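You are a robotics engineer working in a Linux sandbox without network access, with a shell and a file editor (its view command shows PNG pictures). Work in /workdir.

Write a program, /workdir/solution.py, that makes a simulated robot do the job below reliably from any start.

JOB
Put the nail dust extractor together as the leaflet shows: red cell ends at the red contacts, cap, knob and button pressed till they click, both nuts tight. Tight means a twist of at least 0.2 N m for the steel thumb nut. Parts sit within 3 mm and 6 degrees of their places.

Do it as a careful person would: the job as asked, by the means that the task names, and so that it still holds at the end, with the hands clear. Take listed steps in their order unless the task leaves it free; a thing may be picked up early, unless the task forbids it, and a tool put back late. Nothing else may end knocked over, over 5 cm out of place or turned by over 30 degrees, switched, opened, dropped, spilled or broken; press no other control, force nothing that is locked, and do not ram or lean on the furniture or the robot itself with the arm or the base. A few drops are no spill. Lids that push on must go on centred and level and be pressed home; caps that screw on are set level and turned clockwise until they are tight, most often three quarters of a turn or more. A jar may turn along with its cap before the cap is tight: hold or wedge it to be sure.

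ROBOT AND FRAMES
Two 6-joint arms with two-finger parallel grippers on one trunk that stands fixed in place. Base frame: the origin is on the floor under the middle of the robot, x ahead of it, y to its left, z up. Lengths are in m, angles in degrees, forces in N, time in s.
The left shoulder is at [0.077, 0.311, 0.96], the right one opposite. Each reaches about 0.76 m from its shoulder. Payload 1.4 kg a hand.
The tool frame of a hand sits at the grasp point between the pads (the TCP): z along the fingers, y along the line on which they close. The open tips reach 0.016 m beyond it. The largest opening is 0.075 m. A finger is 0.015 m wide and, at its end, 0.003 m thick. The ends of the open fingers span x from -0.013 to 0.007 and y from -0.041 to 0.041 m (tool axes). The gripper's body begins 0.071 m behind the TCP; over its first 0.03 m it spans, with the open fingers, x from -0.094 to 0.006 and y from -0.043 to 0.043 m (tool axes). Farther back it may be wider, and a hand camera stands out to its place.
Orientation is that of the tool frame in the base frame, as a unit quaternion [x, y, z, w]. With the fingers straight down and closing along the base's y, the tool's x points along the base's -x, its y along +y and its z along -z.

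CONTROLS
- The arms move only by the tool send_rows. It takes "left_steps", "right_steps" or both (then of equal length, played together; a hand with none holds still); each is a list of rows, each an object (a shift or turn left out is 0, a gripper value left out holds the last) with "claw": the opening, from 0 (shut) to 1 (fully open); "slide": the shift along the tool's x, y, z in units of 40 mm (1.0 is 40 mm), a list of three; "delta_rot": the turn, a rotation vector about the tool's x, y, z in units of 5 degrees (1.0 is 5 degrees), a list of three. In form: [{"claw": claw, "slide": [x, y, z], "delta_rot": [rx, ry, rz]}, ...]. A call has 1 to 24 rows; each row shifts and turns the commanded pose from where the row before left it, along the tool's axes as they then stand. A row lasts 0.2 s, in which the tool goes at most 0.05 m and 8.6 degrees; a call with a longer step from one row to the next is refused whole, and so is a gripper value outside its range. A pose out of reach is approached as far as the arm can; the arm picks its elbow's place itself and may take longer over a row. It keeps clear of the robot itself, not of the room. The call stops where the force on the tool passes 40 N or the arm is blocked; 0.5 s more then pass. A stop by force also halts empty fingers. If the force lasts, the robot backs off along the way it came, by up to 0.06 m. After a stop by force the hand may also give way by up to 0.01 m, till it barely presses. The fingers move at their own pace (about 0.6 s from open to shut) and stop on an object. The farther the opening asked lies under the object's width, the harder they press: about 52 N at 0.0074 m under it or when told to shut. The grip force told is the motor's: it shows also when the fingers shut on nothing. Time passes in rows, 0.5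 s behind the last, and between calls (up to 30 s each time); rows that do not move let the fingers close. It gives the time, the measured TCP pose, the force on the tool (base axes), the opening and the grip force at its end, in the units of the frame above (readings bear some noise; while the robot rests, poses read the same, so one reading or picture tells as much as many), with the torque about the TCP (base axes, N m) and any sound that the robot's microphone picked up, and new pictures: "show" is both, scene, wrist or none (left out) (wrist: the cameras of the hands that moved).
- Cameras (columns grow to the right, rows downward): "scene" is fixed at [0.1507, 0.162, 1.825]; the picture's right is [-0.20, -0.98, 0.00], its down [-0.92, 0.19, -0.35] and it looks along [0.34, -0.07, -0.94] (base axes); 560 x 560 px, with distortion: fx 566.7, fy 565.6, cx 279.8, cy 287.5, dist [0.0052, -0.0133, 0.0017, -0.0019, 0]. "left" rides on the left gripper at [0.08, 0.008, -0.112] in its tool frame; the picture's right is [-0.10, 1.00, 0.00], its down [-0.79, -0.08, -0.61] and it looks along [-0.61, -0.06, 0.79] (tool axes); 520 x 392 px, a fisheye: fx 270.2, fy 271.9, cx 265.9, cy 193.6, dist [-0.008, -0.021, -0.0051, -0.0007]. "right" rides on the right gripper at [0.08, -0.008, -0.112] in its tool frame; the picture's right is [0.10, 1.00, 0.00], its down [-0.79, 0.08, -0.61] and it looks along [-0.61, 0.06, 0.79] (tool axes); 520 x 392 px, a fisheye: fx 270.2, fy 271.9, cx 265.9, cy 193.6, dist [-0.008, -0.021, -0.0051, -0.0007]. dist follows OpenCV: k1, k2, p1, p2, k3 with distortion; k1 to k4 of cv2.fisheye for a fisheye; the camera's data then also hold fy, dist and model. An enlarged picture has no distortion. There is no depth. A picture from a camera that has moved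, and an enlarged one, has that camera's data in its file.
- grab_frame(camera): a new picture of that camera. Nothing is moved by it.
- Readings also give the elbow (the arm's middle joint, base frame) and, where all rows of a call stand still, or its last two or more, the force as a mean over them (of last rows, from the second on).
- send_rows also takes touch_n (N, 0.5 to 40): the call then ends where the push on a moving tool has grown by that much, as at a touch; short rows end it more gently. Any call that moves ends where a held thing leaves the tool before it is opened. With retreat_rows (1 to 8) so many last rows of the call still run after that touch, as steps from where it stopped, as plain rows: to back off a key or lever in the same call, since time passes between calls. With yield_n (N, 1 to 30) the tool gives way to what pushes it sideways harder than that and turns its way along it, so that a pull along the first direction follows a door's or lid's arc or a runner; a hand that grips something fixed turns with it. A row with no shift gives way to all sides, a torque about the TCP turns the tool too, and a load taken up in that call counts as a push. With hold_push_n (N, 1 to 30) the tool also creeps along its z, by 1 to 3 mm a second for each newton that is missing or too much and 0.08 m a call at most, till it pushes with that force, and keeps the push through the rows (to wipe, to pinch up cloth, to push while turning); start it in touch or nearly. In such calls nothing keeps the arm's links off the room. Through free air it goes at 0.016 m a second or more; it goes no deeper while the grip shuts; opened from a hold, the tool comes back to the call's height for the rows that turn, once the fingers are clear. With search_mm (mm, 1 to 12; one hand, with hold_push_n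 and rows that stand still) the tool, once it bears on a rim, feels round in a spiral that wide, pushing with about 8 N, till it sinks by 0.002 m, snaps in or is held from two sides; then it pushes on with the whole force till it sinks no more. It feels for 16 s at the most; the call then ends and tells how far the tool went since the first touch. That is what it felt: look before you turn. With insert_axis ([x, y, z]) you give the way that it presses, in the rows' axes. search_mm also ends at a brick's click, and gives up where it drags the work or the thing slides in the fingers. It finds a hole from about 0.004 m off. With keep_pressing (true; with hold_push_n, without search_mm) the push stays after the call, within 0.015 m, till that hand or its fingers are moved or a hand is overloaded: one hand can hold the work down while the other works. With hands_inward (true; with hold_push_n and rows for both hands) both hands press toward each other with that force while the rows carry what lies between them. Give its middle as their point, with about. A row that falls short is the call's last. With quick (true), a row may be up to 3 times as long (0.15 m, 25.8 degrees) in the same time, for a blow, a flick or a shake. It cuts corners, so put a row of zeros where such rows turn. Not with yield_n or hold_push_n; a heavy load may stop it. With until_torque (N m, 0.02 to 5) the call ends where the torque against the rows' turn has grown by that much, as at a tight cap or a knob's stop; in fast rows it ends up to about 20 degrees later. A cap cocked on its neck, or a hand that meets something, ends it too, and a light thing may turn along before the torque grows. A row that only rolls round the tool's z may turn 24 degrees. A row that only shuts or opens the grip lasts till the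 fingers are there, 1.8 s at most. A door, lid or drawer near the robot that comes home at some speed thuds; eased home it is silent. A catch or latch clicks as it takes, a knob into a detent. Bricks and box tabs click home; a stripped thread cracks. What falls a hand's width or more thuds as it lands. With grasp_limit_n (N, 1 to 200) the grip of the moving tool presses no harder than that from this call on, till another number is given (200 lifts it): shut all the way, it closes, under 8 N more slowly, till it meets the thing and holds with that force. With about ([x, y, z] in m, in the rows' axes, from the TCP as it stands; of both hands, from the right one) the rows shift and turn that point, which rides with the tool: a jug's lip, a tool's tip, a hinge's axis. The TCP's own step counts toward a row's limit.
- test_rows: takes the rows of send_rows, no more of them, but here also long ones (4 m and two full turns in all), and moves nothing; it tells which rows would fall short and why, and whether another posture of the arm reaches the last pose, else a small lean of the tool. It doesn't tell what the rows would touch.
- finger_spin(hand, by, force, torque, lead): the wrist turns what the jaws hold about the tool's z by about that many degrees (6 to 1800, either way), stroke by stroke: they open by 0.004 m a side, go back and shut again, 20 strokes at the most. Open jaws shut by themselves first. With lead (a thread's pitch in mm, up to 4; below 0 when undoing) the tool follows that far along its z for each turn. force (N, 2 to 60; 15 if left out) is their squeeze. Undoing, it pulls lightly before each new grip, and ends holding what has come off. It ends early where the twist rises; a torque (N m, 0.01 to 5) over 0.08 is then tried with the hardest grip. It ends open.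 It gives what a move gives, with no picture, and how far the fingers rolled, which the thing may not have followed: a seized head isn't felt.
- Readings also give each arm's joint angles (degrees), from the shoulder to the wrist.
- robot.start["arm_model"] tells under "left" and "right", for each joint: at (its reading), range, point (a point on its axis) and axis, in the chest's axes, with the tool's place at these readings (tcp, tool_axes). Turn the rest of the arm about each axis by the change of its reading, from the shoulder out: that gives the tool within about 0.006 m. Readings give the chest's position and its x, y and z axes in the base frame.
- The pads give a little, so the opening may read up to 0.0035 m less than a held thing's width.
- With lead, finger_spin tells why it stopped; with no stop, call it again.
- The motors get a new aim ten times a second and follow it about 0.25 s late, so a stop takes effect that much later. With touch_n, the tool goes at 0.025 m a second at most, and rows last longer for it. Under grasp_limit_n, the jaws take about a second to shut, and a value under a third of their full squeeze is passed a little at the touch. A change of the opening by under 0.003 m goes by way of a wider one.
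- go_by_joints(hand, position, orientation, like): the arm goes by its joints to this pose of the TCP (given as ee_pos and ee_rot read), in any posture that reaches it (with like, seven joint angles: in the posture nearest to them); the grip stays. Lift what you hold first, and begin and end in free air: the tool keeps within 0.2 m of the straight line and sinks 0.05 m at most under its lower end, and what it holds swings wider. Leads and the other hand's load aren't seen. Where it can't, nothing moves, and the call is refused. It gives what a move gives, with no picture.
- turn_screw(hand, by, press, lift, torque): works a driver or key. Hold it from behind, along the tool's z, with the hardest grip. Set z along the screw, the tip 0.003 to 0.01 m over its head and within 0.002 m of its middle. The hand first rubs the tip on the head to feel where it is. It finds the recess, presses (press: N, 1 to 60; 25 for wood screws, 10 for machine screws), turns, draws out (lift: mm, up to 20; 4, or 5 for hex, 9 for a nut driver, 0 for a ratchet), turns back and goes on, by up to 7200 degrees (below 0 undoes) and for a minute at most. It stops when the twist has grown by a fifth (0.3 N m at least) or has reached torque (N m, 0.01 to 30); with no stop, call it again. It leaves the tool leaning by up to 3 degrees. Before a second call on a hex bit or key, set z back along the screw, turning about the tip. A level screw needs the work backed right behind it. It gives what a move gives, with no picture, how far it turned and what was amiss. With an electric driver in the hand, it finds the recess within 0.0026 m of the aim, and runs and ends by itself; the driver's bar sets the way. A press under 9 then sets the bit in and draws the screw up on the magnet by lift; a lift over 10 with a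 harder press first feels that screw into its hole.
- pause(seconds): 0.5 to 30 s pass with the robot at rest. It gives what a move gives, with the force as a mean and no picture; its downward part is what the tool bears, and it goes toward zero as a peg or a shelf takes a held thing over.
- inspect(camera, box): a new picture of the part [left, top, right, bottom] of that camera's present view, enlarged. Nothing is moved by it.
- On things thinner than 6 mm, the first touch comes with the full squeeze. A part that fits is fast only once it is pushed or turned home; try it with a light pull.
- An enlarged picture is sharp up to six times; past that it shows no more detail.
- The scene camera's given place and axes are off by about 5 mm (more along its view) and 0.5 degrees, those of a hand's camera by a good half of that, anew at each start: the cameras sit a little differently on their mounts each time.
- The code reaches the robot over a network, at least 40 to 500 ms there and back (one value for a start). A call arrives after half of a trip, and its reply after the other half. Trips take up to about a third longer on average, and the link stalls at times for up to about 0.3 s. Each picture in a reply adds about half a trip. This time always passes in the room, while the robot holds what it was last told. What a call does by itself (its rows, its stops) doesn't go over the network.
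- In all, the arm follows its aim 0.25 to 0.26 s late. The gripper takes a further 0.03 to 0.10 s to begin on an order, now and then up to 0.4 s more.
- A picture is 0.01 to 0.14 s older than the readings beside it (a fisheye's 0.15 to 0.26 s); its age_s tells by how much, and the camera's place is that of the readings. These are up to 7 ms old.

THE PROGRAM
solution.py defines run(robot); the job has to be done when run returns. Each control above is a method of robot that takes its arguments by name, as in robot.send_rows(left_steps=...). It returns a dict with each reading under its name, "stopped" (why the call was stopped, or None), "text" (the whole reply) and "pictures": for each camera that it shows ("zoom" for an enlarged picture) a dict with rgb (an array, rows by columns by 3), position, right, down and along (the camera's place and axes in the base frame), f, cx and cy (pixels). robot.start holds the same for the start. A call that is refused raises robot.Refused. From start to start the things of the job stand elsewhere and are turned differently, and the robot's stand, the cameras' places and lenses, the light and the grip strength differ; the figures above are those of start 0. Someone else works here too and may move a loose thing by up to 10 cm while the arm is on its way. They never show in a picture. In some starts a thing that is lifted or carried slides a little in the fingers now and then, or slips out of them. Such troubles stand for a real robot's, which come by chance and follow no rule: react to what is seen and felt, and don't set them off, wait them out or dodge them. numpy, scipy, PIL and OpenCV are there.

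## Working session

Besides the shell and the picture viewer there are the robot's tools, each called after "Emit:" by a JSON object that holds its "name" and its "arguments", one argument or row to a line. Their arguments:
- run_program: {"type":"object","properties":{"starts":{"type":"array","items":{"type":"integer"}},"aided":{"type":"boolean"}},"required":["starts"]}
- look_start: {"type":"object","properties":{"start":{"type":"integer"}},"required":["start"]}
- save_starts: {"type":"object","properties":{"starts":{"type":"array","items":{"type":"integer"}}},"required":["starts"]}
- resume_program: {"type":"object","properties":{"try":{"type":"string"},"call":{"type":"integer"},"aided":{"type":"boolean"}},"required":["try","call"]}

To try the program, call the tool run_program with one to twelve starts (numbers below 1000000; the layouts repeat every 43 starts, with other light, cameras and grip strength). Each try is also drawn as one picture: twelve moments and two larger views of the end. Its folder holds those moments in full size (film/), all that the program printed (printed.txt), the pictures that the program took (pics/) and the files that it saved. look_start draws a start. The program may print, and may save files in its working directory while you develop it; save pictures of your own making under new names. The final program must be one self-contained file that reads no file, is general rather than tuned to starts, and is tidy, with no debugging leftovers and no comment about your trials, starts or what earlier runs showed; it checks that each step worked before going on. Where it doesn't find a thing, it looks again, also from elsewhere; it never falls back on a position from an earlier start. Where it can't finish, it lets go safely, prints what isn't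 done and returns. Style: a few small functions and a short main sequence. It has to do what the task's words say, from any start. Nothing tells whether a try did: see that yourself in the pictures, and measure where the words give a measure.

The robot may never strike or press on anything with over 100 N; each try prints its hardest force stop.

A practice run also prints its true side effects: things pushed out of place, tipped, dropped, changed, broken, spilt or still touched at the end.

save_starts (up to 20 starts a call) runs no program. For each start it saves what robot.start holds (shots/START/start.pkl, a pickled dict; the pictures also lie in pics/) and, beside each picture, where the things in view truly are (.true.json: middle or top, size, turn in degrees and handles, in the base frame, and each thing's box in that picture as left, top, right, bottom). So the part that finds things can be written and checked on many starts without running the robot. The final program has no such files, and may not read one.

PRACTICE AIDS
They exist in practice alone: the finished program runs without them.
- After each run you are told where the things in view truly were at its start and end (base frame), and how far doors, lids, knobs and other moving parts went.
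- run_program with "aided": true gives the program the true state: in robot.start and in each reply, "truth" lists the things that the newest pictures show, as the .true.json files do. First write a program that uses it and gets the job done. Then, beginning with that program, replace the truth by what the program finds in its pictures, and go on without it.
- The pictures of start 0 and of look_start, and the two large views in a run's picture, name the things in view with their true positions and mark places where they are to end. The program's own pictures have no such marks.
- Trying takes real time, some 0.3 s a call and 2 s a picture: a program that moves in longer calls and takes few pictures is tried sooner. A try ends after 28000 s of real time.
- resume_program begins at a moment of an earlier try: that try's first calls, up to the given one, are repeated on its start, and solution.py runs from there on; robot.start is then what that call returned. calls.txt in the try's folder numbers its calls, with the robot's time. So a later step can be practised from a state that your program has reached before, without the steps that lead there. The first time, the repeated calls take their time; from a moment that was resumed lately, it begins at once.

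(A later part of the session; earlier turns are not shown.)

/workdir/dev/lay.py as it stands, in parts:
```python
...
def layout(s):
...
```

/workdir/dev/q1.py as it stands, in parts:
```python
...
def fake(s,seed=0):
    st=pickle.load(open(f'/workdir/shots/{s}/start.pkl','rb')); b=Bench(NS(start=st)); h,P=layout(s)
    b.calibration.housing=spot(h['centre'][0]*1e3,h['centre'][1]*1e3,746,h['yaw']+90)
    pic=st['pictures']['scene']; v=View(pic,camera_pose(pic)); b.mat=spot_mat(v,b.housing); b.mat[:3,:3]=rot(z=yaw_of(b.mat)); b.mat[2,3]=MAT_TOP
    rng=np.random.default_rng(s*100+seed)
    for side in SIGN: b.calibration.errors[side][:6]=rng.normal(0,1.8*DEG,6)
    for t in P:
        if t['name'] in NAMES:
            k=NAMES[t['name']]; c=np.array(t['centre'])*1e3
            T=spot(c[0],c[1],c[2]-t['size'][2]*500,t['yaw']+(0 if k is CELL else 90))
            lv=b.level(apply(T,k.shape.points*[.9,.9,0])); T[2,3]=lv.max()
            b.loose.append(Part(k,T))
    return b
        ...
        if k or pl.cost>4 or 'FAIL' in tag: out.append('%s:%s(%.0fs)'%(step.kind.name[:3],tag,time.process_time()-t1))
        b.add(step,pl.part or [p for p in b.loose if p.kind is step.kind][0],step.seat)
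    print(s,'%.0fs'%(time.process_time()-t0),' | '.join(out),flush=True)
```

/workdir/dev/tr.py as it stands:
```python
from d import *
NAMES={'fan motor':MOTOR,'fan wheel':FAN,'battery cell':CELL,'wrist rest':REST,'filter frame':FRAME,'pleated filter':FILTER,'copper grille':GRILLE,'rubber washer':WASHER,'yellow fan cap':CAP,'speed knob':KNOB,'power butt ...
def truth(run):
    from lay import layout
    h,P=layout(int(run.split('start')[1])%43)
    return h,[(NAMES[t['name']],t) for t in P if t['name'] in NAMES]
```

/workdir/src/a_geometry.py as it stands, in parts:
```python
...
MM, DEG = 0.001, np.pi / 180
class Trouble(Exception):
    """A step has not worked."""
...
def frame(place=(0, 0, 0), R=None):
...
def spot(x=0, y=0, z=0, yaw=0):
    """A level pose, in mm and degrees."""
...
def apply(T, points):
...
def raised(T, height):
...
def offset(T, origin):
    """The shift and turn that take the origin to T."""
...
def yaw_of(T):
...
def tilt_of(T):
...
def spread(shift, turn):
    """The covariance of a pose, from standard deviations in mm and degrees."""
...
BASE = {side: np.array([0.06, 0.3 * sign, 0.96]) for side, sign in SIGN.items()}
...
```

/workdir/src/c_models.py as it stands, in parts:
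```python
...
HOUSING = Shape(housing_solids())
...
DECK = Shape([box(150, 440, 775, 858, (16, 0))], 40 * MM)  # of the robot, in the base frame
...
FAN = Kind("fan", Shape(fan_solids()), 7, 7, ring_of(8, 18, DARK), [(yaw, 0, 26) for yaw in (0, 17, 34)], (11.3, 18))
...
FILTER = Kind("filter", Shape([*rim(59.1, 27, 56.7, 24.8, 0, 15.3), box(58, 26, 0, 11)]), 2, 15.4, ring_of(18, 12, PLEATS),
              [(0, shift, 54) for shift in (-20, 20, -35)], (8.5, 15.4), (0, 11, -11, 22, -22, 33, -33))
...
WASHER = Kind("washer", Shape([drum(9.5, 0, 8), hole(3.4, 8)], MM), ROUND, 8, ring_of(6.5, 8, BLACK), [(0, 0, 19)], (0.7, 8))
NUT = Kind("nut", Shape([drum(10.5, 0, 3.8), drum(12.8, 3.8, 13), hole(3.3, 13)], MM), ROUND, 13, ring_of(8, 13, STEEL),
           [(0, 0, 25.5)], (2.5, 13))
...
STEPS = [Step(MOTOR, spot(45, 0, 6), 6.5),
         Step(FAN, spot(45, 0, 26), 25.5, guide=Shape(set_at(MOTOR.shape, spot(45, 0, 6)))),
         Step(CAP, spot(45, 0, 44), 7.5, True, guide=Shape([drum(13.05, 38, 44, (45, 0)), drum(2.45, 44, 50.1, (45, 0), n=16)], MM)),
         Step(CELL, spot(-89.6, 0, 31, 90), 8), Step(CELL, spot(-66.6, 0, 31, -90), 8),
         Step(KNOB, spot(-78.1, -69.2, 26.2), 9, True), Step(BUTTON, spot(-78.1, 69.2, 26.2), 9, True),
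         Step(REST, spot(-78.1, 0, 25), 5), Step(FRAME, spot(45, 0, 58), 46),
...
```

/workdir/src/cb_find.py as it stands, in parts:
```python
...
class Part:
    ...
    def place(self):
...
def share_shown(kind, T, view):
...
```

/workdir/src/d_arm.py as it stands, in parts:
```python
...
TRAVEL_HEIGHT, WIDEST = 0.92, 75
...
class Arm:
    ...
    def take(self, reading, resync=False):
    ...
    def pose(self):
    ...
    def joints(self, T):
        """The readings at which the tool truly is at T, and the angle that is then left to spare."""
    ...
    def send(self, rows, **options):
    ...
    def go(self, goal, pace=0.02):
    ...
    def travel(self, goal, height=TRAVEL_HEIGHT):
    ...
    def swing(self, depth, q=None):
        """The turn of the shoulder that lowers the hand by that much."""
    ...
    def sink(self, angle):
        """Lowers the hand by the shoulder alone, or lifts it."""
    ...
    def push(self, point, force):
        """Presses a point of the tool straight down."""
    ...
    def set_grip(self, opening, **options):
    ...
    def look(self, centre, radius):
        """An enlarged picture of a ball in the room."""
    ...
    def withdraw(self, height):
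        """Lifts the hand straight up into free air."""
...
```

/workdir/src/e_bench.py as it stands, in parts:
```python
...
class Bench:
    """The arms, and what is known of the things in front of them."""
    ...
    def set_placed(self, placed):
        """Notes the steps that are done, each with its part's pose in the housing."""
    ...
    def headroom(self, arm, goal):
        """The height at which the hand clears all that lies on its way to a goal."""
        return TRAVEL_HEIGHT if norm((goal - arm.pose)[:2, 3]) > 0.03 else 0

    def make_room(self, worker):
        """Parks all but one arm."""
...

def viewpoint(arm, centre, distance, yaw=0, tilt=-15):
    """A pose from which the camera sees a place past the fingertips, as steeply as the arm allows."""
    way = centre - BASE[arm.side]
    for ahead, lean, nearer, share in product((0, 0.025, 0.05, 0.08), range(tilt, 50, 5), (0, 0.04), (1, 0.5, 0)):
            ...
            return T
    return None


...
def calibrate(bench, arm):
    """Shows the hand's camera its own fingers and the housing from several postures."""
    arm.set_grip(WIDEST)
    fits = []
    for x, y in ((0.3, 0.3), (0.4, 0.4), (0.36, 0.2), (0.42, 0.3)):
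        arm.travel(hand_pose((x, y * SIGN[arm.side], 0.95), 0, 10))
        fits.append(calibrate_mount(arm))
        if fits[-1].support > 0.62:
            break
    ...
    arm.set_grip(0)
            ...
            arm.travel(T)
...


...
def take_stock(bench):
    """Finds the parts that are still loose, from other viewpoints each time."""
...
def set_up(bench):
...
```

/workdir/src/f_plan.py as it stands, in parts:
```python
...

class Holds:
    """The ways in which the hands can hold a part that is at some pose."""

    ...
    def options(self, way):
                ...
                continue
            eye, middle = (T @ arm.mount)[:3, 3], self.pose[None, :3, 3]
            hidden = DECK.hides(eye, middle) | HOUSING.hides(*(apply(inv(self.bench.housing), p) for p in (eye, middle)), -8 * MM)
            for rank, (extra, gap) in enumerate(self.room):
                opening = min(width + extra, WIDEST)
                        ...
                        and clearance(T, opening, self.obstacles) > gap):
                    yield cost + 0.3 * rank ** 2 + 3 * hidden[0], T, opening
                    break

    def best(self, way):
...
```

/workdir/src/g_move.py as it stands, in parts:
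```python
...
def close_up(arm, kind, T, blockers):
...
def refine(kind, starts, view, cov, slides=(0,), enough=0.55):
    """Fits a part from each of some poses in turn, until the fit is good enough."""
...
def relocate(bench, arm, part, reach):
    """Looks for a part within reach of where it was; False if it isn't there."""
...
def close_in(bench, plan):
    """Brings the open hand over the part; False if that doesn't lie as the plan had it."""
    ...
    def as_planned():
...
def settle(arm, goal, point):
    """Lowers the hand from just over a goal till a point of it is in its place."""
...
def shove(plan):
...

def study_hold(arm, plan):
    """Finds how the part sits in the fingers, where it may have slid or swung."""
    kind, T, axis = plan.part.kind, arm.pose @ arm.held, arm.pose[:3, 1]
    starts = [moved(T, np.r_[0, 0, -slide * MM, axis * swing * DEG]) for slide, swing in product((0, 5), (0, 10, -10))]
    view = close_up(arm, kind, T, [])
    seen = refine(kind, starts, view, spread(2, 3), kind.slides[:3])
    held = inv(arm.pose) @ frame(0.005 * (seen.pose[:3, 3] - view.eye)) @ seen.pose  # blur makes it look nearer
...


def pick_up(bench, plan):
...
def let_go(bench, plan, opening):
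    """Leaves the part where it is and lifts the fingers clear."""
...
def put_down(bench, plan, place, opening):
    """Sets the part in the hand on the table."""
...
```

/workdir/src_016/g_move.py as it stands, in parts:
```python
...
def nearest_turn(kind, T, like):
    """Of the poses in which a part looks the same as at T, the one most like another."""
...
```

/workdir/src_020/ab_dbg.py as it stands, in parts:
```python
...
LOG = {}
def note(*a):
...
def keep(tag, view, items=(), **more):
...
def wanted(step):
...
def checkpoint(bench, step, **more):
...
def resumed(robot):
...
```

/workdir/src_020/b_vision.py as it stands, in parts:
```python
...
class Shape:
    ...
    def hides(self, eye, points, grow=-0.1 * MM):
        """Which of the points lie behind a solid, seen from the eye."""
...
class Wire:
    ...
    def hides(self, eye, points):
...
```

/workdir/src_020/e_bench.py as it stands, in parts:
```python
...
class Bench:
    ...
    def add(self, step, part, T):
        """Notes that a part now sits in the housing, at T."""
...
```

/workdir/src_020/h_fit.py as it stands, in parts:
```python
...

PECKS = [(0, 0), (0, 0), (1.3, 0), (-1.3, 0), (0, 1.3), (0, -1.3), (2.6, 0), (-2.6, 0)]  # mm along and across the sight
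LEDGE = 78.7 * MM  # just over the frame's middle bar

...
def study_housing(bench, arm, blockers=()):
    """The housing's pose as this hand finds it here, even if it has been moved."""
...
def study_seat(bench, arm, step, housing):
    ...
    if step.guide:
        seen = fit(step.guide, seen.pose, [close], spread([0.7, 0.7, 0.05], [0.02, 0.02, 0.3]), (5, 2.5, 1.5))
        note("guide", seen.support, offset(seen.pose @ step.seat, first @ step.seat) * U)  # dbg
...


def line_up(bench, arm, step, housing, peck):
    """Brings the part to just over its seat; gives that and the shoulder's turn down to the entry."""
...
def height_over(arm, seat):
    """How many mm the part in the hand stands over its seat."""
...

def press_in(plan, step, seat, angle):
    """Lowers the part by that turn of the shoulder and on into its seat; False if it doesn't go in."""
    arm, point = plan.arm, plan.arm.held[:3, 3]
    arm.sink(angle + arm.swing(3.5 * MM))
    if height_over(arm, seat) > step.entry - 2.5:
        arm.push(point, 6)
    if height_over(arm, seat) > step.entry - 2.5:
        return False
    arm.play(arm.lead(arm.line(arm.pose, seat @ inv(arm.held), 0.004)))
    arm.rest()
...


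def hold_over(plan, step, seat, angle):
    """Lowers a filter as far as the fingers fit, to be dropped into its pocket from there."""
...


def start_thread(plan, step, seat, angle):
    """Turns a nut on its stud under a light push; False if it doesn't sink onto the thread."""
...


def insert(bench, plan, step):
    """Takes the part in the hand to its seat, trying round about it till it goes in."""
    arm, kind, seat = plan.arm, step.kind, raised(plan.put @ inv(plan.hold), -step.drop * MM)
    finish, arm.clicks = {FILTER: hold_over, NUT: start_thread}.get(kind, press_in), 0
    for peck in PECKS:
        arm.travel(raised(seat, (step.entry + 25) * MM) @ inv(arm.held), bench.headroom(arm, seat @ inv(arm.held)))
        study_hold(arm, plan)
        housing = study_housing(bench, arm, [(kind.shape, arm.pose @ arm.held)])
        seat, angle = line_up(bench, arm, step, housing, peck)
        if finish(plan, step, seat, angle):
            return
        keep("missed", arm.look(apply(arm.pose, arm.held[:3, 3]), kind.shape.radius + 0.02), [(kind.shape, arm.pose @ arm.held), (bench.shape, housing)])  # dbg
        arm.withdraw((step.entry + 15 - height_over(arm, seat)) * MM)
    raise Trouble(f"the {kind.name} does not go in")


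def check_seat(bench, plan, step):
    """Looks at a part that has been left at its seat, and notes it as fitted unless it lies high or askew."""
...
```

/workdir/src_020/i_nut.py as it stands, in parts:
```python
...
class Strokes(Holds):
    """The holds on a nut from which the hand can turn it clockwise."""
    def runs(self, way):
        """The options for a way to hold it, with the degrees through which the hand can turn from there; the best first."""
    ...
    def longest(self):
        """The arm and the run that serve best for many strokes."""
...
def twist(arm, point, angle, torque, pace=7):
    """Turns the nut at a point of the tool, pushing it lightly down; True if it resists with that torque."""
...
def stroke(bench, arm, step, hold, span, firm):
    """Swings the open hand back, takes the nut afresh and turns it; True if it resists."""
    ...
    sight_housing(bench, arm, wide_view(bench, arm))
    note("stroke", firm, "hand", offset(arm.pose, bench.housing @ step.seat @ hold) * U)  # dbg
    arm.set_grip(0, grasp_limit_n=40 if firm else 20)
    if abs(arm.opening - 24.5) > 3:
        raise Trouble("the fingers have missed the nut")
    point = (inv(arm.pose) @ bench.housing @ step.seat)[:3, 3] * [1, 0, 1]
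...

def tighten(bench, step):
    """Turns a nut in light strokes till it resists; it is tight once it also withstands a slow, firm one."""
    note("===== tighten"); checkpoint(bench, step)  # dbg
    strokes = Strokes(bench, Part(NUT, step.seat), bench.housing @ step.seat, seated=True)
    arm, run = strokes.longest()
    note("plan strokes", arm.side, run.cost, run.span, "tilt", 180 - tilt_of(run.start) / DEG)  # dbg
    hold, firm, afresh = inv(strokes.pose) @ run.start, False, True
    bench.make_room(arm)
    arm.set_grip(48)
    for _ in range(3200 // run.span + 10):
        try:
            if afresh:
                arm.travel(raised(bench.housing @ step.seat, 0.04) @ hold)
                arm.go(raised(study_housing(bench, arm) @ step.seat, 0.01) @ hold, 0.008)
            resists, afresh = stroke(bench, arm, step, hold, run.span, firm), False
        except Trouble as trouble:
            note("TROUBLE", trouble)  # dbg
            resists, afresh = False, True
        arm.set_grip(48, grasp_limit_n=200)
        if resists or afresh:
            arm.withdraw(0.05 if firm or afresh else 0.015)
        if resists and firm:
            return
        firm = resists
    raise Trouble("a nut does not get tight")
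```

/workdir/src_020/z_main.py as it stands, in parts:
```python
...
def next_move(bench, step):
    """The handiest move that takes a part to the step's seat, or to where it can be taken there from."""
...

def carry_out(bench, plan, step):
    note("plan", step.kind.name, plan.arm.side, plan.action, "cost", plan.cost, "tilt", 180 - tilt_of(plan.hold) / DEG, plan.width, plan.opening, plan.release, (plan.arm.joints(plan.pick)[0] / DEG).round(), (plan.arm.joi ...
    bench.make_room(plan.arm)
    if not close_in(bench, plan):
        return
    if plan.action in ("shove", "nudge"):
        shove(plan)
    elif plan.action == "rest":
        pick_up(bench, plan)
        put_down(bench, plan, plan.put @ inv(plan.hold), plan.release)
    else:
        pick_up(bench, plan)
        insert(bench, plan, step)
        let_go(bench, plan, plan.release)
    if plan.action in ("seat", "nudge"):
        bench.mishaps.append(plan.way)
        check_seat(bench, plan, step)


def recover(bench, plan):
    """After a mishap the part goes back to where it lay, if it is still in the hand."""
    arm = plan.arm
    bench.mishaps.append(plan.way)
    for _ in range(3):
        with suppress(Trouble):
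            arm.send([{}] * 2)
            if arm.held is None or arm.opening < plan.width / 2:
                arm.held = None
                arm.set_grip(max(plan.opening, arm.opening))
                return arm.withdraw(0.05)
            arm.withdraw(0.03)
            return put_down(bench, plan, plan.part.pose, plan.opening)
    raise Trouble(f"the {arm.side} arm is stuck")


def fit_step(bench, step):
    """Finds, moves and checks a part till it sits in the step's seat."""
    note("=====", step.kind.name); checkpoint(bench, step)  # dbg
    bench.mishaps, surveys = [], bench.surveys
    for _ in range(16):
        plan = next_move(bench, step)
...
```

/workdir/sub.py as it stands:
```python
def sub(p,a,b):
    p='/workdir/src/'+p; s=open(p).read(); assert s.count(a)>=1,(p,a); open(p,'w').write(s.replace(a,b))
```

```bash
cd /workdir; cat > /tmp/e2.py <<'E'
import sys,re; sys.path.insert(0,'/workdir')
from sub import sub
def cut(p,a,b,new):
    p='/workdir/src/'+p; s=open(p).read(); i=s.index(a); j=s.index(b,i+1) if b else len(s); open(p,'w').write(s[:i]+new+s[j:])
cut('h_fit.py','def check_seat',None,'''def check_seat(bench, arm, part, step):
    """Looks at a part that has been left at its seat, and notes it as fitted unless it lies high or askew."""
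    kind = step.kind
    arm.set_grip(WIDEST)
    housing = study_housing(bench, arm, [(kind.shape, part.pose)])
    seat = raised(nearest_turn(kind, housing @ step.seat, part.pose), THREAD if kind is NUT else 0)
    view = close_up(arm, kind, seat, [(bench.shape, housing)])
    turns = [seat @ spot(yaw=yaw) for yaw in ((0, 13, 26, 39) if kind is FAN else (0,))]
    firm = spread([1, 1, 1.5 if kind is NUT else 0.15], [0.08, 0.08, 5 if kind is FAN else 1])
    seated = refine(kind, turns, view, firm, enough=1)
    free = refine(kind, [raised(seated.pose, height * MM) for height in (0, 4, 8)], view, spread([1.5, 1.5, 3], 4), enough=1)
    astray = norm(apply(free.pose, kind.shape.points) - apply(seated.pose, kind.shape.points), axis=1).max()
    note("rise", astray / MM, seated.support, free.support)  # dbg
    if seated.support < 0.33 or (astray > 3 * MM and seated.support < 0.78 * free.support):
        part.pose = free.pose
    else:
        bench.loose.remove(part)
        yaw = yaw_of(inv(housing @ step.seat) @ seated.pose) / DEG if kind is FAN else 0
        bench.set_placed({**bench.placed, step: step.seat @ spot(yaw=yaw)})
''')
cut('h_fit.py','def insert','def check_seat','''def insert(bench, plan, step):
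    """Takes the part in the hand to its seat, trying round about it till it goes in."""
    arm, kind, seat = plan.arm, step.kind, raised(plan.put @ inv(plan.hold), -step.drop * MM)
    finish, arm.clicks = {FILTER: hold_over, NUT: start_thread}.get(kind, press_in), 0
    arm.travel(raised(seat, (step.entry + 25) * MM) @ inv(arm.held), bench.headroom(arm, seat @ inv(arm.held)))
    for peck in PECKS:
        study_hold(bench, plan)
        housing = study_housing(bench, arm, [(kind.shape, arm.pose @ arm.held)])
        seat, angle = line_up(bench, arm, step, housing, peck)
        if finish(bench, plan, step, seat, angle):
            return
        keep("missed", arm.look(apply(arm.pose, arm.held[:3, 3]), kind.shape.radius + 0.02), [(kind.shape, arm.pose @ arm.held), (bench.shape, housing)])  # dbg
        arm.go(raised(arm.pose, (step.entry + 14 - height_over(arm, seat)) * MM), 0.008)
    raise Trouble(f"the {kind.name} does not go in")


''')
cut('h_fit.py','def start_thread','def insert','''def start_thread(bench, plan, step, seat, angle):
    """Lowers a nut over the tip of its stud and turns it under a light push; False if it doesn't take."""
    arm = plan.arm
    if not enter(arm, step, seat, angle):
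        return False
    arm.push(arm.held[:3, 3], 5)
    height_over(arm, seat)  # dbg
    twist(arm, arm.held[:3, 3], plan.goal.runs(plan.way)[0].span, 0.25)
    study_hold(bench, plan)
    return height_over(arm, seat) < step.entry - 4 and norm((arm.pose @ arm.held - seat)[:2, 3]) < 4 * MM


''')
sub('h_fit.py','def hold_over(plan,','def hold_over(bench, plan,')
sub('h_fit.py','''def press_in(plan, step, seat, angle):
    """Lowers the part by that turn of the shoulder and on into its seat; False if it doesn't go in."""
    arm, point = plan.arm, plan.arm.held[:3, 3]
    arm.sink(angle + arm.swing(3.5 * MM))
    if height_over(arm, seat) > step.entry - 2.5:
        arm.push(point, 6)
    if height_over(arm, seat) > step.entry - 2.5:
        return False
''','''def enter(arm, step, seat, angle):
    """Lowers the part by that turn of the shoulder and on into what guides it; False if it bears on that."""
    arm.sink(angle + arm.swing(4 * MM))
    for force in 6, 12:
        if height_over(arm, seat) > step.entry - 3:
            arm.push(arm.held[:3, 3], force)
    return height_over(arm, seat) < step.entry - 3


def press_in(bench, plan, step, seat, angle):
    """Lowers the part into its seat and presses it home; False if it doesn't go in."""
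    arm, point = plan.arm, plan.arm.held[:3, 3]
    if not enter(arm, step, seat, angle):
        return False
''')
sub('h_fit.py','''PECKS = [(0, 0), (0, 0), (1.3, 0), (-1.3, 0), (0, 1.3), (0, -1.3), (2.6, 0), (-2.6, 0)]  # mm along and across the sight
''','''PECKS = [(0, 0), (0, 0), (1.3, 0), (-1.3, 0), (2.5, 0), (0.5, 1.2), (0.5, -1.2), (-2.5, 0)]  # mm along and across the sight
THREAD = 5.5 * MM  # how far over its seat a nut stands when it has just taken
''')
sub('h_fit.py','spread([0.7, 0.7, 0.05], [0.02, 0.02, 0.3])','spread([0.45, 0.45, 0.05], [0.02, 0.02, 0.3])')
sub('g_move.py','''def study_hold(arm, plan):
    """Finds how the part sits in the fingers, where it may have slid or swung."""
    kind, T, axis = plan.part.kind, arm.pose @ arm.held, arm.pose[:3, 1]
''','''def study_hold(bench, plan):
    """Finds how the part sits in the fingers, where it may have slid or swung."""
    arm = plan.arm
    kind, T, axis = plan.part.kind, arm.pose @ arm.held, arm.pose[:3, 1]
    if arm.opening < plan.width / 2:
        raise Trouble(f"the {kind.name} has slipped out of the fingers")
''')
sub('g_move.py','''    view = close_up(arm, kind, T, [])
''','''    view = close_up(arm, kind, T, [bench.assembly] if kind is not FILTER else [])
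    if share_shown(kind, T, view) < 0.2:
        return
''')
sub('g_move.py','study_hold(arm, plan)','study_hold(bench, plan)')
sub('g_move.py','''    arm.set_grip(WIDEST)
    arm.travel(raised(plan.pick, 0.1), bench.headroom(arm, plan.pick))
    found = relocate(bench, arm, part, 0.025)
    if found and as_planned():
        arm.go(raised(part.pose @ plan.hold, max(kind.shape.height, 0.02) + 0.012))
''','''    over = raised(plan.pick, 0.1)
    if out_of_sight(bench, arm, over, part.pose):
        over = viewpoint(arm, part.place, 0.26, default=over)
    arm.set_grip(plan.opening)
    arm.travel(over, bench.headroom(arm, over))
    found = relocate(bench, arm, part, 0.025)
    if found and as_planned():
        arm.travel(raised(part.pose @ plan.hold, max(kind.shape.height, 0.02) + 0.012), bench.headroom(arm, plan.pick))
''')
sub('e_bench.py','def viewpoint(arm, centre, distance, yaw=0, tilt=-15):','def viewpoint(arm, centre, distance, yaw=0, tilt=-15, default=None):')
sub('e_bench.py','''            return T
    return None
''','''            return T
    return default
''')
sub('e_bench.py','''TRAVEL_HEIGHT if norm((goal - arm.pose)[:2, 3]) > 0.03 else 0''','''TRAVEL_HEIGHT if norm((goal - arm.pose)[:2, 3]) > 0.03 or norm(offset(goal, arm.pose)[3:]) > 20 * DEG else 0''')
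sub('f_plan.py','''            eye, middle = (T @ arm.mount)[:3, 3], self.pose[None, :3, 3]
            hidden = DECK.hides(eye, middle) | HOUSING.hides(*(apply(inv(self.bench.housing), p) for p in (eye, middle)), -8 * MM)
''','')
sub('f_plan.py','3 * hidden[0], T','3 * out_of_sight(self.bench, arm, T, self.pose), T')
sub('f_plan.py','''class Holds:''','''def out_of_sight(bench, arm, T, pose):
    """Whether the deck or the housing hides a part at some pose from the hand at T."""
    eye, middle = (T @ arm.mount)[:3, 3], pose[None, :3, 3]
    return DECK.hides(eye, middle, 8 * MM)[0] or HOUSING.hides(*(apply(inv(bench.housing), p) for p in (eye, middle)), -8 * MM)[0]


class Holds:''')
# nuts
sub('i_nut.py','''    note("stroke", firm, "hand", offset(arm.pose, bench.housing @ step.seat @ hold) * U)  # dbg
''','''    note("stroke", firm, "hand", offset(arm.pose, bench.housing @ step.seat @ hold) * U)  # dbg
    if norm((bench.housing @ step.seat @ hold - arm.pose)[:3, 3]) > 5 * MM:
        settle(arm, bench.housing @ step.seat @ hold, inv(hold)[:3, 3])
''')
cut('i_nut.py','def tighten',None,'''def tighten(bench, step):
    """Turns a nut in light strokes till it resists; True once it also withstands a slow, firm one."""
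    note("===== tighten")  # dbg
    strokes = Strokes(bench, Part(NUT, step.seat), bench.housing @ step.seat, seated=True)
    arm, run = strokes.longest()
    note("plan strokes", arm.side, run.cost, run.span, "tilt", 180 - tilt_of(run.start) / DEG)  # dbg
    hold, firm, misses = inv(strokes.pose) @ raised(run.start, -1.5 * MM), False, 0
    bench.make_room(arm)
    arm.set_grip(48)
    for count in range(3200 // run.span + 10):
        try:
            if misses or not count:
                arm.travel(raised(bench.housing @ step.seat, 0.04) @ hold)
                arm.go(raised(study_housing(bench, arm) @ step.seat, 0.01) @ hold, 0.008)
            resists, misses = stroke(bench, arm, step, hold, run.span, firm), 0
        except Trouble as trouble:
            note("TROUBLE", trouble)  # dbg
            resists, misses = False, misses + 1
        arm.set_grip(48, grasp_limit_n=200)
        if resists or misses:
            arm.withdraw(0.05 if firm or misses else 0.015)
        if resists and firm or misses == 3:
            return resists
        firm = resists
    arm.withdraw(0.05)
    return False
''')
cut('z_main.py','def carry_out',None,'''def carry_out(bench, plan, step):
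    note("plan", step.kind.name, plan.arm.side, plan.action, "cost", plan.cost, "tilt", 180 - tilt_of(plan.hold) / DEG, plan.width, plan.opening, plan.release, (plan.arm.joints(plan.pick)[0] / DEG).round(), (plan.arm.joints(plan.put)[0] / DEG).round())  # dbg
    bench.make_room(plan.arm)
    if not close_in(bench, plan):
        return
    if plan.action in ("shove", "nudge"):
        shove(plan)
    elif plan.action == "rest":
        pick_up(bench, plan)
        put_down(bench, plan, plan.put @ inv(plan.hold), plan.release)
    else:
        pick_up(bench, plan)
        insert(bench, plan, step)
        let_go(bench, plan, plan.release)
    if plan.action in ("seat", "nudge"):
        bench.mishaps.append(plan.put)
        check_seat(bench, plan.arm, plan.part, step)


def recover(bench, plan):
    """After a mishap the part goes back to where it lay, if it is still in the hand."""
    arm = plan.arm
    bench.mishaps.append(min(plan.pick, plan.put, key=lambda T: norm((T - arm.pose)[:3, 3])))
    for _ in range(3):
        with suppress(Trouble):
            arm.send([{}] * 2)
            if arm.held is not None and arm.opening > plan.width / 2:
                arm.withdraw(0.03)
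                return put_down(bench, plan, plan.part.pose, plan.opening)
            if arm.held is not None and norm((plan.pick - arm.pose)[:2, 3]) < 0.03:
                bench.loose.append(plan.part)
            arm.held = None
            arm.set_grip(max(plan.opening, arm.opening))
            return arm.withdraw(0.05)
    raise Trouble(f"the {arm.side} arm is stuck")


def fit_step(bench, step):
    """Finds, moves and checks a part till it sits in the step's seat."""
    note("=====", step.kind.name); checkpoint(bench, step)  # dbg
    bench.mishaps, surveys = [], bench.surveys
    for _ in range(20):
        plan = next_move(bench, step)
        if plan.cost == np.inf and bench.surveys > surveys + 2:
            raise Trouble(f"no {step.kind.name} is found within reach")
        try:
            take_stock(bench) if plan.cost == np.inf else carry_out(bench, plan, step)
        except Trouble as trouble:
            note("TROUBLE", trouble)  # dbg
            if plan.arm is None:
                raise
            recover(bench, plan)
        if step in bench.placed and (step.kind is not NUT or tighten(bench, step)):
            return
        if step in bench.placed:
            bench.loose.append(Part(NUT, raised(bench.housing @ step.seat, THREAD)))
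            bench.set_placed({other: T for other, T in bench.placed.items() if other is not step})
    raise Trouble(f"the {step.kind.name} could not be fitted")


def run(robot):
    LOG["robot"] = robot  # dbg
    try:  # dbg
        bench = resumed(robot)  # dbg
        if bench is None:  # dbg
            bench = Bench(robot)
            set_up(bench)
        for step in STEPS:
            if wanted(step):
                try:
                    if step not in bench.placed: fit_step(bench, step)  # dbg
                except Trouble as t: note("GIVEN UP", t); break  # dbg
        bench.make_room(None)
        note("DONE")  # dbg
    except SystemExit: pass  # dbg
    except Exception: import traceback; note(traceback.format_exc()[-1500:]); print("EXC")  # dbg
''')
E
python /tmp/e2.py; cat >> sub.py <<'E'
def cut(p,a,b,new):
    p='/workdir/src/'+p; s=open(p).read(); i=s.index(a); j=s.index(b,i+1) if b else len(s); open(p,'w').write(s[:i]+new+s[j:])
E
python - <<'E'
s=open('/workdir/dev/q1.py').read()
s=s.replace("b.add(step,pl.part or [p for p in b.loose if p.kind is step.kind][0],step.seat)","b.loose.remove(pl.part or [p for p in b.loose if p.kind is step.kind][0]); b.set_placed({**b.placed,step:step.seat})")
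open('/workdir/dev/q1.py','w').write(s)
E
python build.py; cd dev; (timeout 560 python q1.py 2 5 12 0 3 8 > /tmp/qa.txt 2>&1 &) ; timeout 560 python q1.py 17 16 4 10 14 15; sleep 5; cat /tmp/qa.txt
```

```text
1934 lines
17 48s cel: FAIL(2s) | cel: FAIL(2s) | wri: FAIL(0s) | fil: se6r40(16s)
16 160s cel: re7r15 se3r10(30s) | was: sh1r0 se3r5(47s)
4 109s cel: re5r5 se1r5(24s) | cel: se6r25(36s) | was: se5l35(11s)
10 62s but: se6l10(11s)
14 22s 
15 17s 
2 146s cel: sh4r20 re8r20 se2r5(97s)
5 40s gri: re6r15 se3r35(6s) | was: FAIL(12s)
12 42s cel: re5r0 se2l25(12s) | cel: se7l35(10s) | fil: re5r25 se2l30(2s) | fil: sh16l40 sh10l40 se5l45(5s) | gri: re6r35 se3l35(4s) | nut: se5l40(1s)
0 31s fil: se5r45(0s) | fil: sh7l40 se5l40(3s) | gri: se8r45(13s) | nut: se4l35(4s) | nut: se5r40(2s)
3 62s mot: se6l40(0s) | cel: re8r20 se2r5(35s) | fil: sh7r30 se1r20(4s) | nut: se5r40(3s)
8 34s fil: sh5l30 se2l10(3s)
```

```bash
cd /workdir/dev; cat q2.py; cat lay.py; python - <<'E'
from lay import layout
for s in range(20):
    h,P=layout(s); print(s,h['centre'][:2],round((h['yaw']+90+180)%360-180),end=' | ')
E
```

```text
from q1 import *
ims=[]
for s in map(int,sys.argv[1:]):
    b=fake(s); im=np.full((420,740,3),255,np.uint8); px=lambda p:np.c_[370-p[:,1]*600,480-p[:,0]*600].astype(np.int32)
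    def poly(sh,T,c): cv2.polylines(im,[px(apply(T,np.c_[sh.hull[:,0]*MM,np.zeros(len(sh.hull))]))],True,c,1,cv2.LINE_AA)
    poly(MAT,b.mat,(0,160,0)); poly(HOUSING,b.housing,(0,0,0))
    cv2.circle(im,tuple(px(apply(b.housing,np.array([[.045,0,0]])))[0]),8,(0,0,0),1)
    for B in BASE.values():
        for r in (.055,.5,.6,.65): cv2.circle(im,tuple(px(B[None])[0]),int(r*600),(200,200,200),1,cv2.LINE_AA)
    cv2.rectangle(im,tuple(px(np.array([[.162,.438]]))[0]),tuple(px(np.array([[0,-.438]]))[0]),(90,90,90),1)
    for p in b.loose:
        poly(p.kind.shape,p.pose,(0,0,255)); cv2.putText(im,p.kind.name[:3],tuple(px(p.place[None])[0]+[-10,4]),0,.4,(255,0,0),1)
    cv2.putText(im,str(s),(5,20),0,.8,(0,0,0),2); ims.append(im)
cv2.imwrite('/tmp/m.png',np.vstack([np.hstack(ims[i:i+2]) for i in range(0,len(ims),2)]))
from d import *
JOB=('fan','cell','rest','filter','grille','washer','knob','button','nut')
def layout(s):
    th={}
    for f in glob.glob(f'/workdir/shots/{s}/pics/*.true.json'):
        for t in json.load(open(f))['things']: th[(t['name'],tuple(t.get('centre') or [0]))]=t
    return [t for t in th.values() if 'housing' in t['name']][0],[t for t in th.values() if t.get('centre') and any(k in t['name'] for k in JOB)]
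if __name__=='__main__':
  for s in range(20):
    h,P=layout(s); c=np.array(h['centre'][:2])
    D=lambda p,side:norm(np.array(p[:2])-BASE[side][:2])
    far=sorted([(min(D(t['centre'],'left'),D(t['centre'],'right')),t['name'][-6:]) for t in P])[::-1][:3]
    near=sorted([(t['centre'][0],t['name'][-6:]) for t in P])[:2]
    print(s,(c*100).round(),'seat L %.2f R %.2f'%(D(c+[.045,0],'left'),D(c+[.045,0],'right')),'studs R %.2f %.2f'%(D(c+[.045,.074],'right'),D(c+[.045,-.074],'right')),' '.join('%s %.2f'%(n,d) for d,n in far),'|',' '.join('%s %.2f'%(n,d) for d,n in near))
0 [0.563, 0.02] 0 | 1 [0.473, -0.018] 1 | 2 [0.413, 0.07] 0 | 3 [0.53, -0.058] 0 | 4 [0.413, -0.08] 0 | 5 [0.513, 0.02] 0 | 6 [0.463, 0.07] 0 | 7 [0.469, 0.033] 0 | 8 [0.463, 0.07] 0 | 9 [0.413, -0.03] 0 | 10 [0.363, 0.02] 0 | 11 [0.367, 0.07] -2 | 12 [0.563, 0.12] 0 | 13 [0.413, -0.03] 0 | 14 [0.463, 0.07] 0 | 15 [0.52, -0.005] -1 | 16 [0.413, -0.03] 0 | 17 [0.525, 0.026] 175 | 18 [0.429, -0.072] 0 | 19 [0.413, 0.02] 0 | 
```

```bash
cd /workdir/dev; python q2.py 5 12 2 16; python - <<'E'
import cv2,glob,numpy as np
a=cv2.imread('/tmp/m.png'); b=[cv2.resize(cv2.imread(glob.glob(f'/workdir/shots/{s}/pics/*scene.png')[0]),(420,420)) for s in (17,5)]
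cv2.imwrite('/tmp/m.png',np.hstack([a,np.vstack(b)]))
E
```

```text
(no output)
```

View /tmp/m.png

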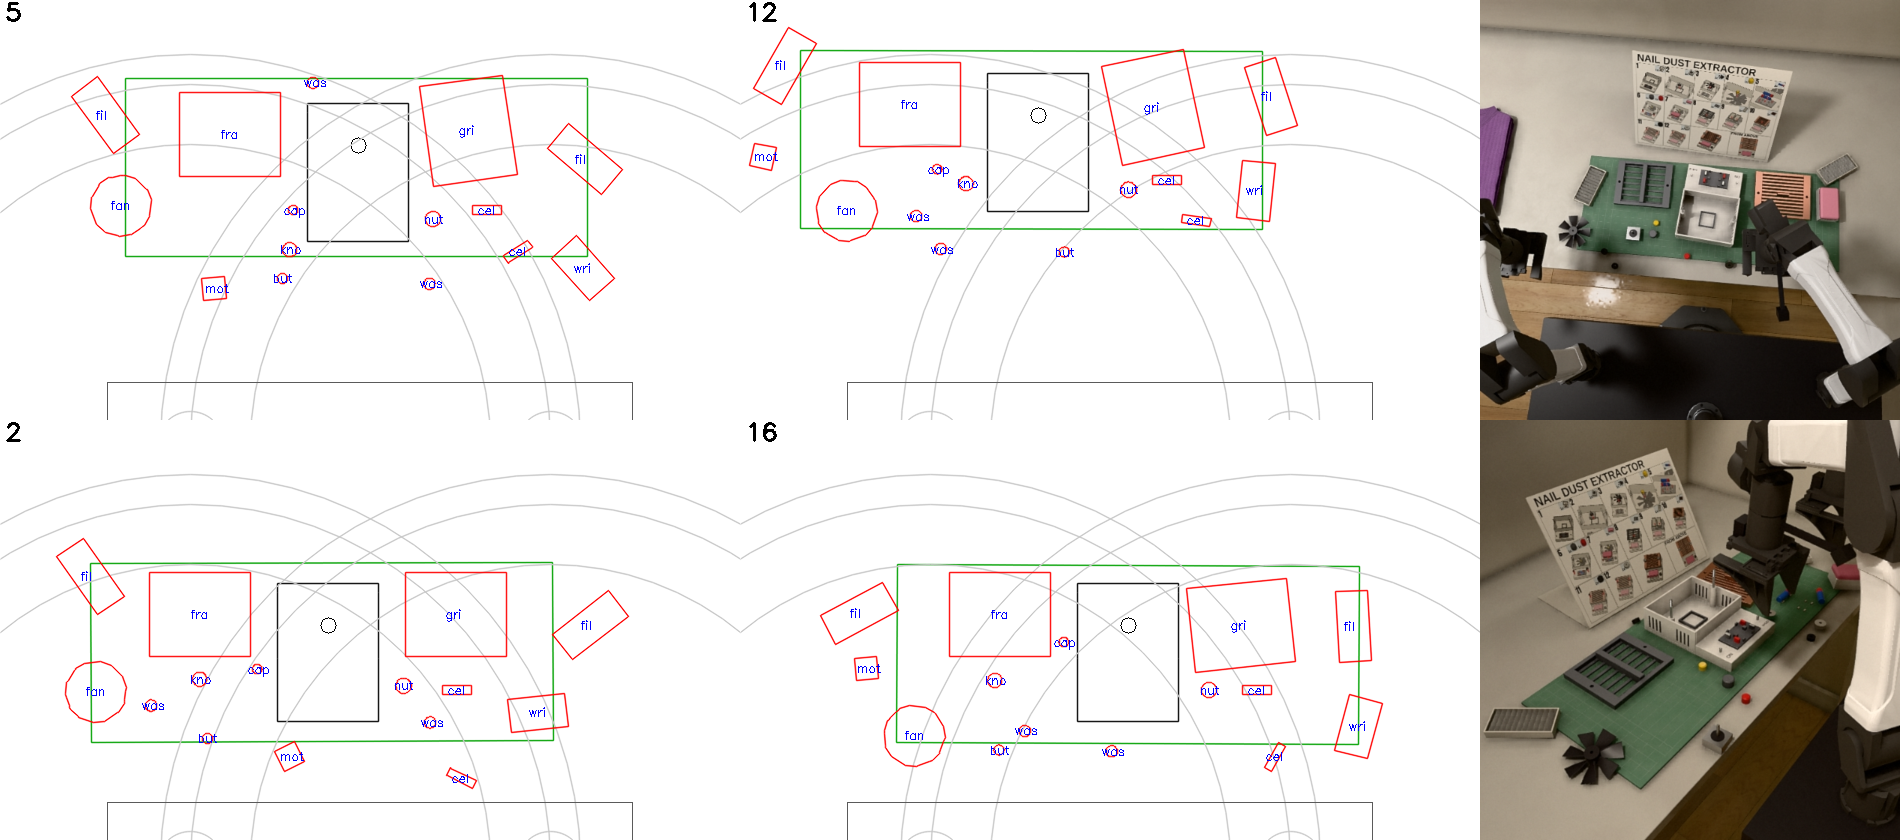

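```bash
cd /workdir/dev; cat > q3.py <<'E'
from q1 import *
def scan(s,upto,f):
    b=fake(s)
    for step in STEPS[:upto]:
        b.loose.remove(max([p for p in b.loose if p.kind is step.kind],key=lambda p:-p.place[0])); b.set_placed({**b.placed,step:step.seat})
    H=b.housing.copy()
    for yaw in (-24,-12,0,12,24):
        o=[]
        for dx,dy in ((0,0),(-20,0),(-40,0),(-28,28),(-28,-28),(0,40),(0,-40)):
            b.calibration.housing=frame((dx*MM,dy*MM,0))@H@spot(yaw=yaw); o.append('%5.1f'%f(b))
        print(s,upto,yaw,' '.join(o),flush=True)
goal=lambda i: lambda b: Holds(b,Part(STEPS[i].kind,np.eye(4)),b.housing@STEPS[i].seat,True).least
if sys.argv[1]=='17': scan(17,3,goal(3)); scan(17,7,goal(7))
else: scan(5,13,lambda b:[Holds(b,p,p.pose).least for p in b.loose if p.kind is WASHER][0])
E
(python q3.py 17 > /tmp/qa.txt &); python q3.py 5; sleep 20; cat /tmp/qa.txt
```

```text
5 13 -24   0.4   0.1   0.0   1.7   0.0   inf   0.0
5 13 -12   inf   1.7   0.5   inf   0.0   inf   0.0
5 13 0   inf   inf   0.5   inf   0.1   inf   0.4
5 13 12   inf   inf   0.5   inf   0.5   inf   3.2
5 13 24   inf   1.7   0.5   inf   0.1   inf   0.5
17 3 -24   0.6   0.5   0.5   0.5   0.5   0.6   0.7
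17 3 -12   3.4   1.1   0.9   1.0   1.0   inf   1.3
17 3 0   inf   inf   2.9   inf   inf   inf   inf
17 3 12   inf   2.7   1.3   1.7   2.4   inf   inf
17 3 24   1.2   0.9   0.7   0.8   0.9   1.1   1.2
17 7 -24   0.3   0.2   0.1   0.2   0.2   0.3   0.3
17 7 -12   0.8   0.6   0.4   0.5   0.5   1.3   0.7
17 7 0   inf   3.4   1.2   inf   1.3   inf   inf
17 7 12   3.7   1.2   0.8   0.9   1.1   2.1   inf
17 7 24   0.6   0.4   0.3   0.4   0.4   0.7   0.6
```

```bash
cd /workdir/dev; cat > q4.py <<'E'
from q1 import *
for s in (12,0,3,8):
    b=fake(s); p=max((p for p in b.loose if p.kind is FILTER),key=lambda p:min(norm((p.place-B)[:2]) for B in BASE.values()))
    print(s,p.place,yaw_of(p.pose)/DEG)
    for g in (-35,-45,-52):
        FILTER.grips[2]=(0,g,54); o=[]
        for yaw in (-45,-30,-15,0,15,30,45):
            c=frame(p.place); T=p.pose@spot(yaw=yaw); H=Holds(b,p,T); w=min(H.ways,key=lambda w:H.best(w)[0])
            o.append('%5.1f(%d,%d)'%(H.least,w[1][1],w[2]))
        print('  ',g,*o)
E
python q4.py; cd ..; grep -nE "plan filter|relocated filter|TRUTH.*filter|TROUBLE|lost|settled" runs/017_start12/log.txt | awk -F: '$1>700' | cut -d: -f2- | sed -E 's/ +/ /g' | cut -c1-150 | tail -32
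```

```text
12 [0.69 0.54 0.75] -29.999999999999996
   -35   inf(-20,-30)   inf(-20,-30)   inf(-20,-30)   inf(-20,-30)   inf(-20,-30)   0.2(-35,45)   0.0(-35,40)
   -45   inf(-20,-30)   inf(-20,-30)   inf(-20,-30)   inf(-20,-30)   2.0(-45,45)   0.2(-45,40)   0.0(-45,40)
   -52   inf(-20,-30)   inf(-20,-30)   inf(-20,-30)   inf(-20,-30)   1.0(-52,45)   0.2(-52,40)   0.0(-52,40)
0 [ 0.67 -0.34  0.75] 24.0
   -35   0.1(-20,30)   0.0(20,40)   0.0(-35,25)   0.2(-35,30)   0.6(-35,35)   4.1(-35,45)   inf(-20,-30)
   -45   0.1(-45,25)   0.0(20,40)   0.0(-45,25)   0.2(-45,25)   0.6(-45,35)   3.2(-45,45)   inf(-20,-30)
   -52   0.1(-52,25)   0.0(20,40)   0.0(-52,25)   0.2(-52,25)   0.5(-52,30)   2.8(-52,45)   inf(-20,-30)
3 [ 0.63 -0.48  0.75] -81.0
   -35   inf(-20,-30)   inf(-20,-30)   inf(-20,-30)   inf(-20,-30)   0.6(-35,35)   0.2(-20,30)   0.0(-35,25)
   -45   inf(-20,-30)   inf(-20,-30)   inf(-20,-30)   inf(-20,-30)   0.7(-45,35)   0.2(-45,25)   0.1(-45,25)
   -52   inf(-20,-30)   inf(-20,-30)   inf(-20,-30)   inf(-20,-30)   0.5(-52,30)   0.2(-52,25)   0.0(-52,20)
8 [0.59 0.47 0.75] -78.0
   -35   0.2(-35,15)   0.5(-35,20)   1.5(20,-25)   inf(-20,-30)   inf(-20,-30)   1.0(20,-20)   0.4(-35,20)
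   -45   0.2(-45,15)   0.5(-45,20)   1.5(20,-25)   inf(-20,-30)   inf(-20,-30)   1.0(-45,30)   0.4(-45,20)
   -52   0.2(-52,15)   0.5(-52,20)   1.5(20,-25)   inf(-20,-30)   inf(-20,-30)   1.0(-52,30)   0.3(-52,15)
702|105 TRUTH pleated filter (0.608, 0.153, 0.847) 90.00 0 
705|105 TRUTH pleated filter (0.608, 0.154, 0.831) 90.00 0 
713|106 TRUTH pleated filter (0.609, 0.155, 0.831) 90.00 1 
720|106 settled [-0.37 -1.07 0.79 0.43 0.21 -0.39]
725|106 TRUTH pleated filter (0.607, 0.155, 0.816) 90.00 0 
726|110 plan filter left shove cost 15.74 tilt 46.70 0 0 0 [ 18. 74. 52. 10. 0. 102.] [26. 71. 58. 8. -5. 96.]
730|111 relocated filter 0.66 [ 1.88 -1.17 -2.11 1.71 -0.73 1.29] z 743.49 tilt 6.27
742|112 settled [-0.34 -1.33 -0.8 -0.02 0.4 0.02]
744|115 plan filter left shove cost 13.75 tilt 47.56 0 0 0 [36. 72. 50. 14. -2. 55.] [30. 62. 71. 3. 2. 59.]
748|115 TRUTH pleated filter (0.692, 0.575, 0.748) -118.00 0 
748|116 relocated filter 0.65 [ 29.52 -10.69 -3.58 7.47 -5.08 1.31] z 742.01 tilt 0.97
748|118 plan filter left shove cost 13.31 tilt 40.00 0 0 0 [35. 75. 49. 13. -2. 86.] [29. 65. 69. 2. 2. 91.]
751|120 relocated filter 0.73 [ 0.74 -0.97 -0.87 0.99 -0.27 0.23] z 741.14 tilt 1.02
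776|120 settled [-1.23 0.77 -1.75 -0.22 0.6 0.18]
778|123 plan filter left seat cost 7.18 tilt 45.00 54 75 64 [ 26. 75. 42. 19. -20. -23.] [-29. 39. 93. 3. 21. 21.]
782|123 TRUTH pleated filter (0.716, 0.554, 0.748) -115.00 0 
782|124 relocated filter 0.74 [ 6.16 8.74 -1.73 0.49 0.18 -20.45] z 740.29 tilt 0.52
782|129 plan filter left shove cost 16.40 tilt 40.00 0 0 0 [ 14. 73. 50. 12. 5. -76.] [ 21. 67. 63. 6. 1. -81.]
786|130 relocated filter 0.73 [-0.71 0.37 0.7 2.37 -0.9 0.39] z 740.98 tilt 2.54
810|130 settled [ 0.88 2.5 2.08 -0.52 0.47 -0.04]
812|134 plan filter left shove cost 16.73 tilt 40.00 0 0 0 [ 19. 67. 64. 5. 5. -80.] [ 25. 74. 49. 12. 1. -85.]
815|134 TRUTH pleated filter (0.72, 0.572, 0.748) -128.00 0 
815|135 relocated filter 0.72 [22.61 -4.86 0.52 0.8 -0.02 21.52] z 740.80 tilt 0.80
815|142 plan filter left shove cost 16.95 tilt 40.00 0 0 0 [ 16. 74. 50. 12. 5. -78.] [ 23. 73. 51. 11. 1. -83.]
818|143 relocated filter 0.71 [ 1.52 -0.14 0.65 0.78 0.05 -0.06] z 741.46 tilt 0.78
831|143 settled [ 0.78 1.93 1.07 -1.49 -0.22 -0.59]
833|148 plan filter left shove cost 17.62 tilt 40.00 0 0 0 [ 15. 72. 56. 8. 5. -106.] [ 21. 72. 56. 8. 0. -111.]
836|148 TRUTH pleated filter (0.728, 0.587, 0.748) -141.00 0 
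836|149 relocated filter 0.70 [ 24.5 -14.19 2.63 1.12 1.59 22.06] z 743.44 tilt 1.93
893|182 plan filter left shove cost 19.73 tilt 40.75 0 0 0 [33. 78. 42. 16. -2. 88.] [27. 80. 38. 18. 2. 92.]
898|183 relocated filter 0.70 [ 6.55 3.89 -1.22 3.65 1.7 4.13] z 742.18 tilt 0.43
925|184 TROUBLE the hand does not get to its place
```

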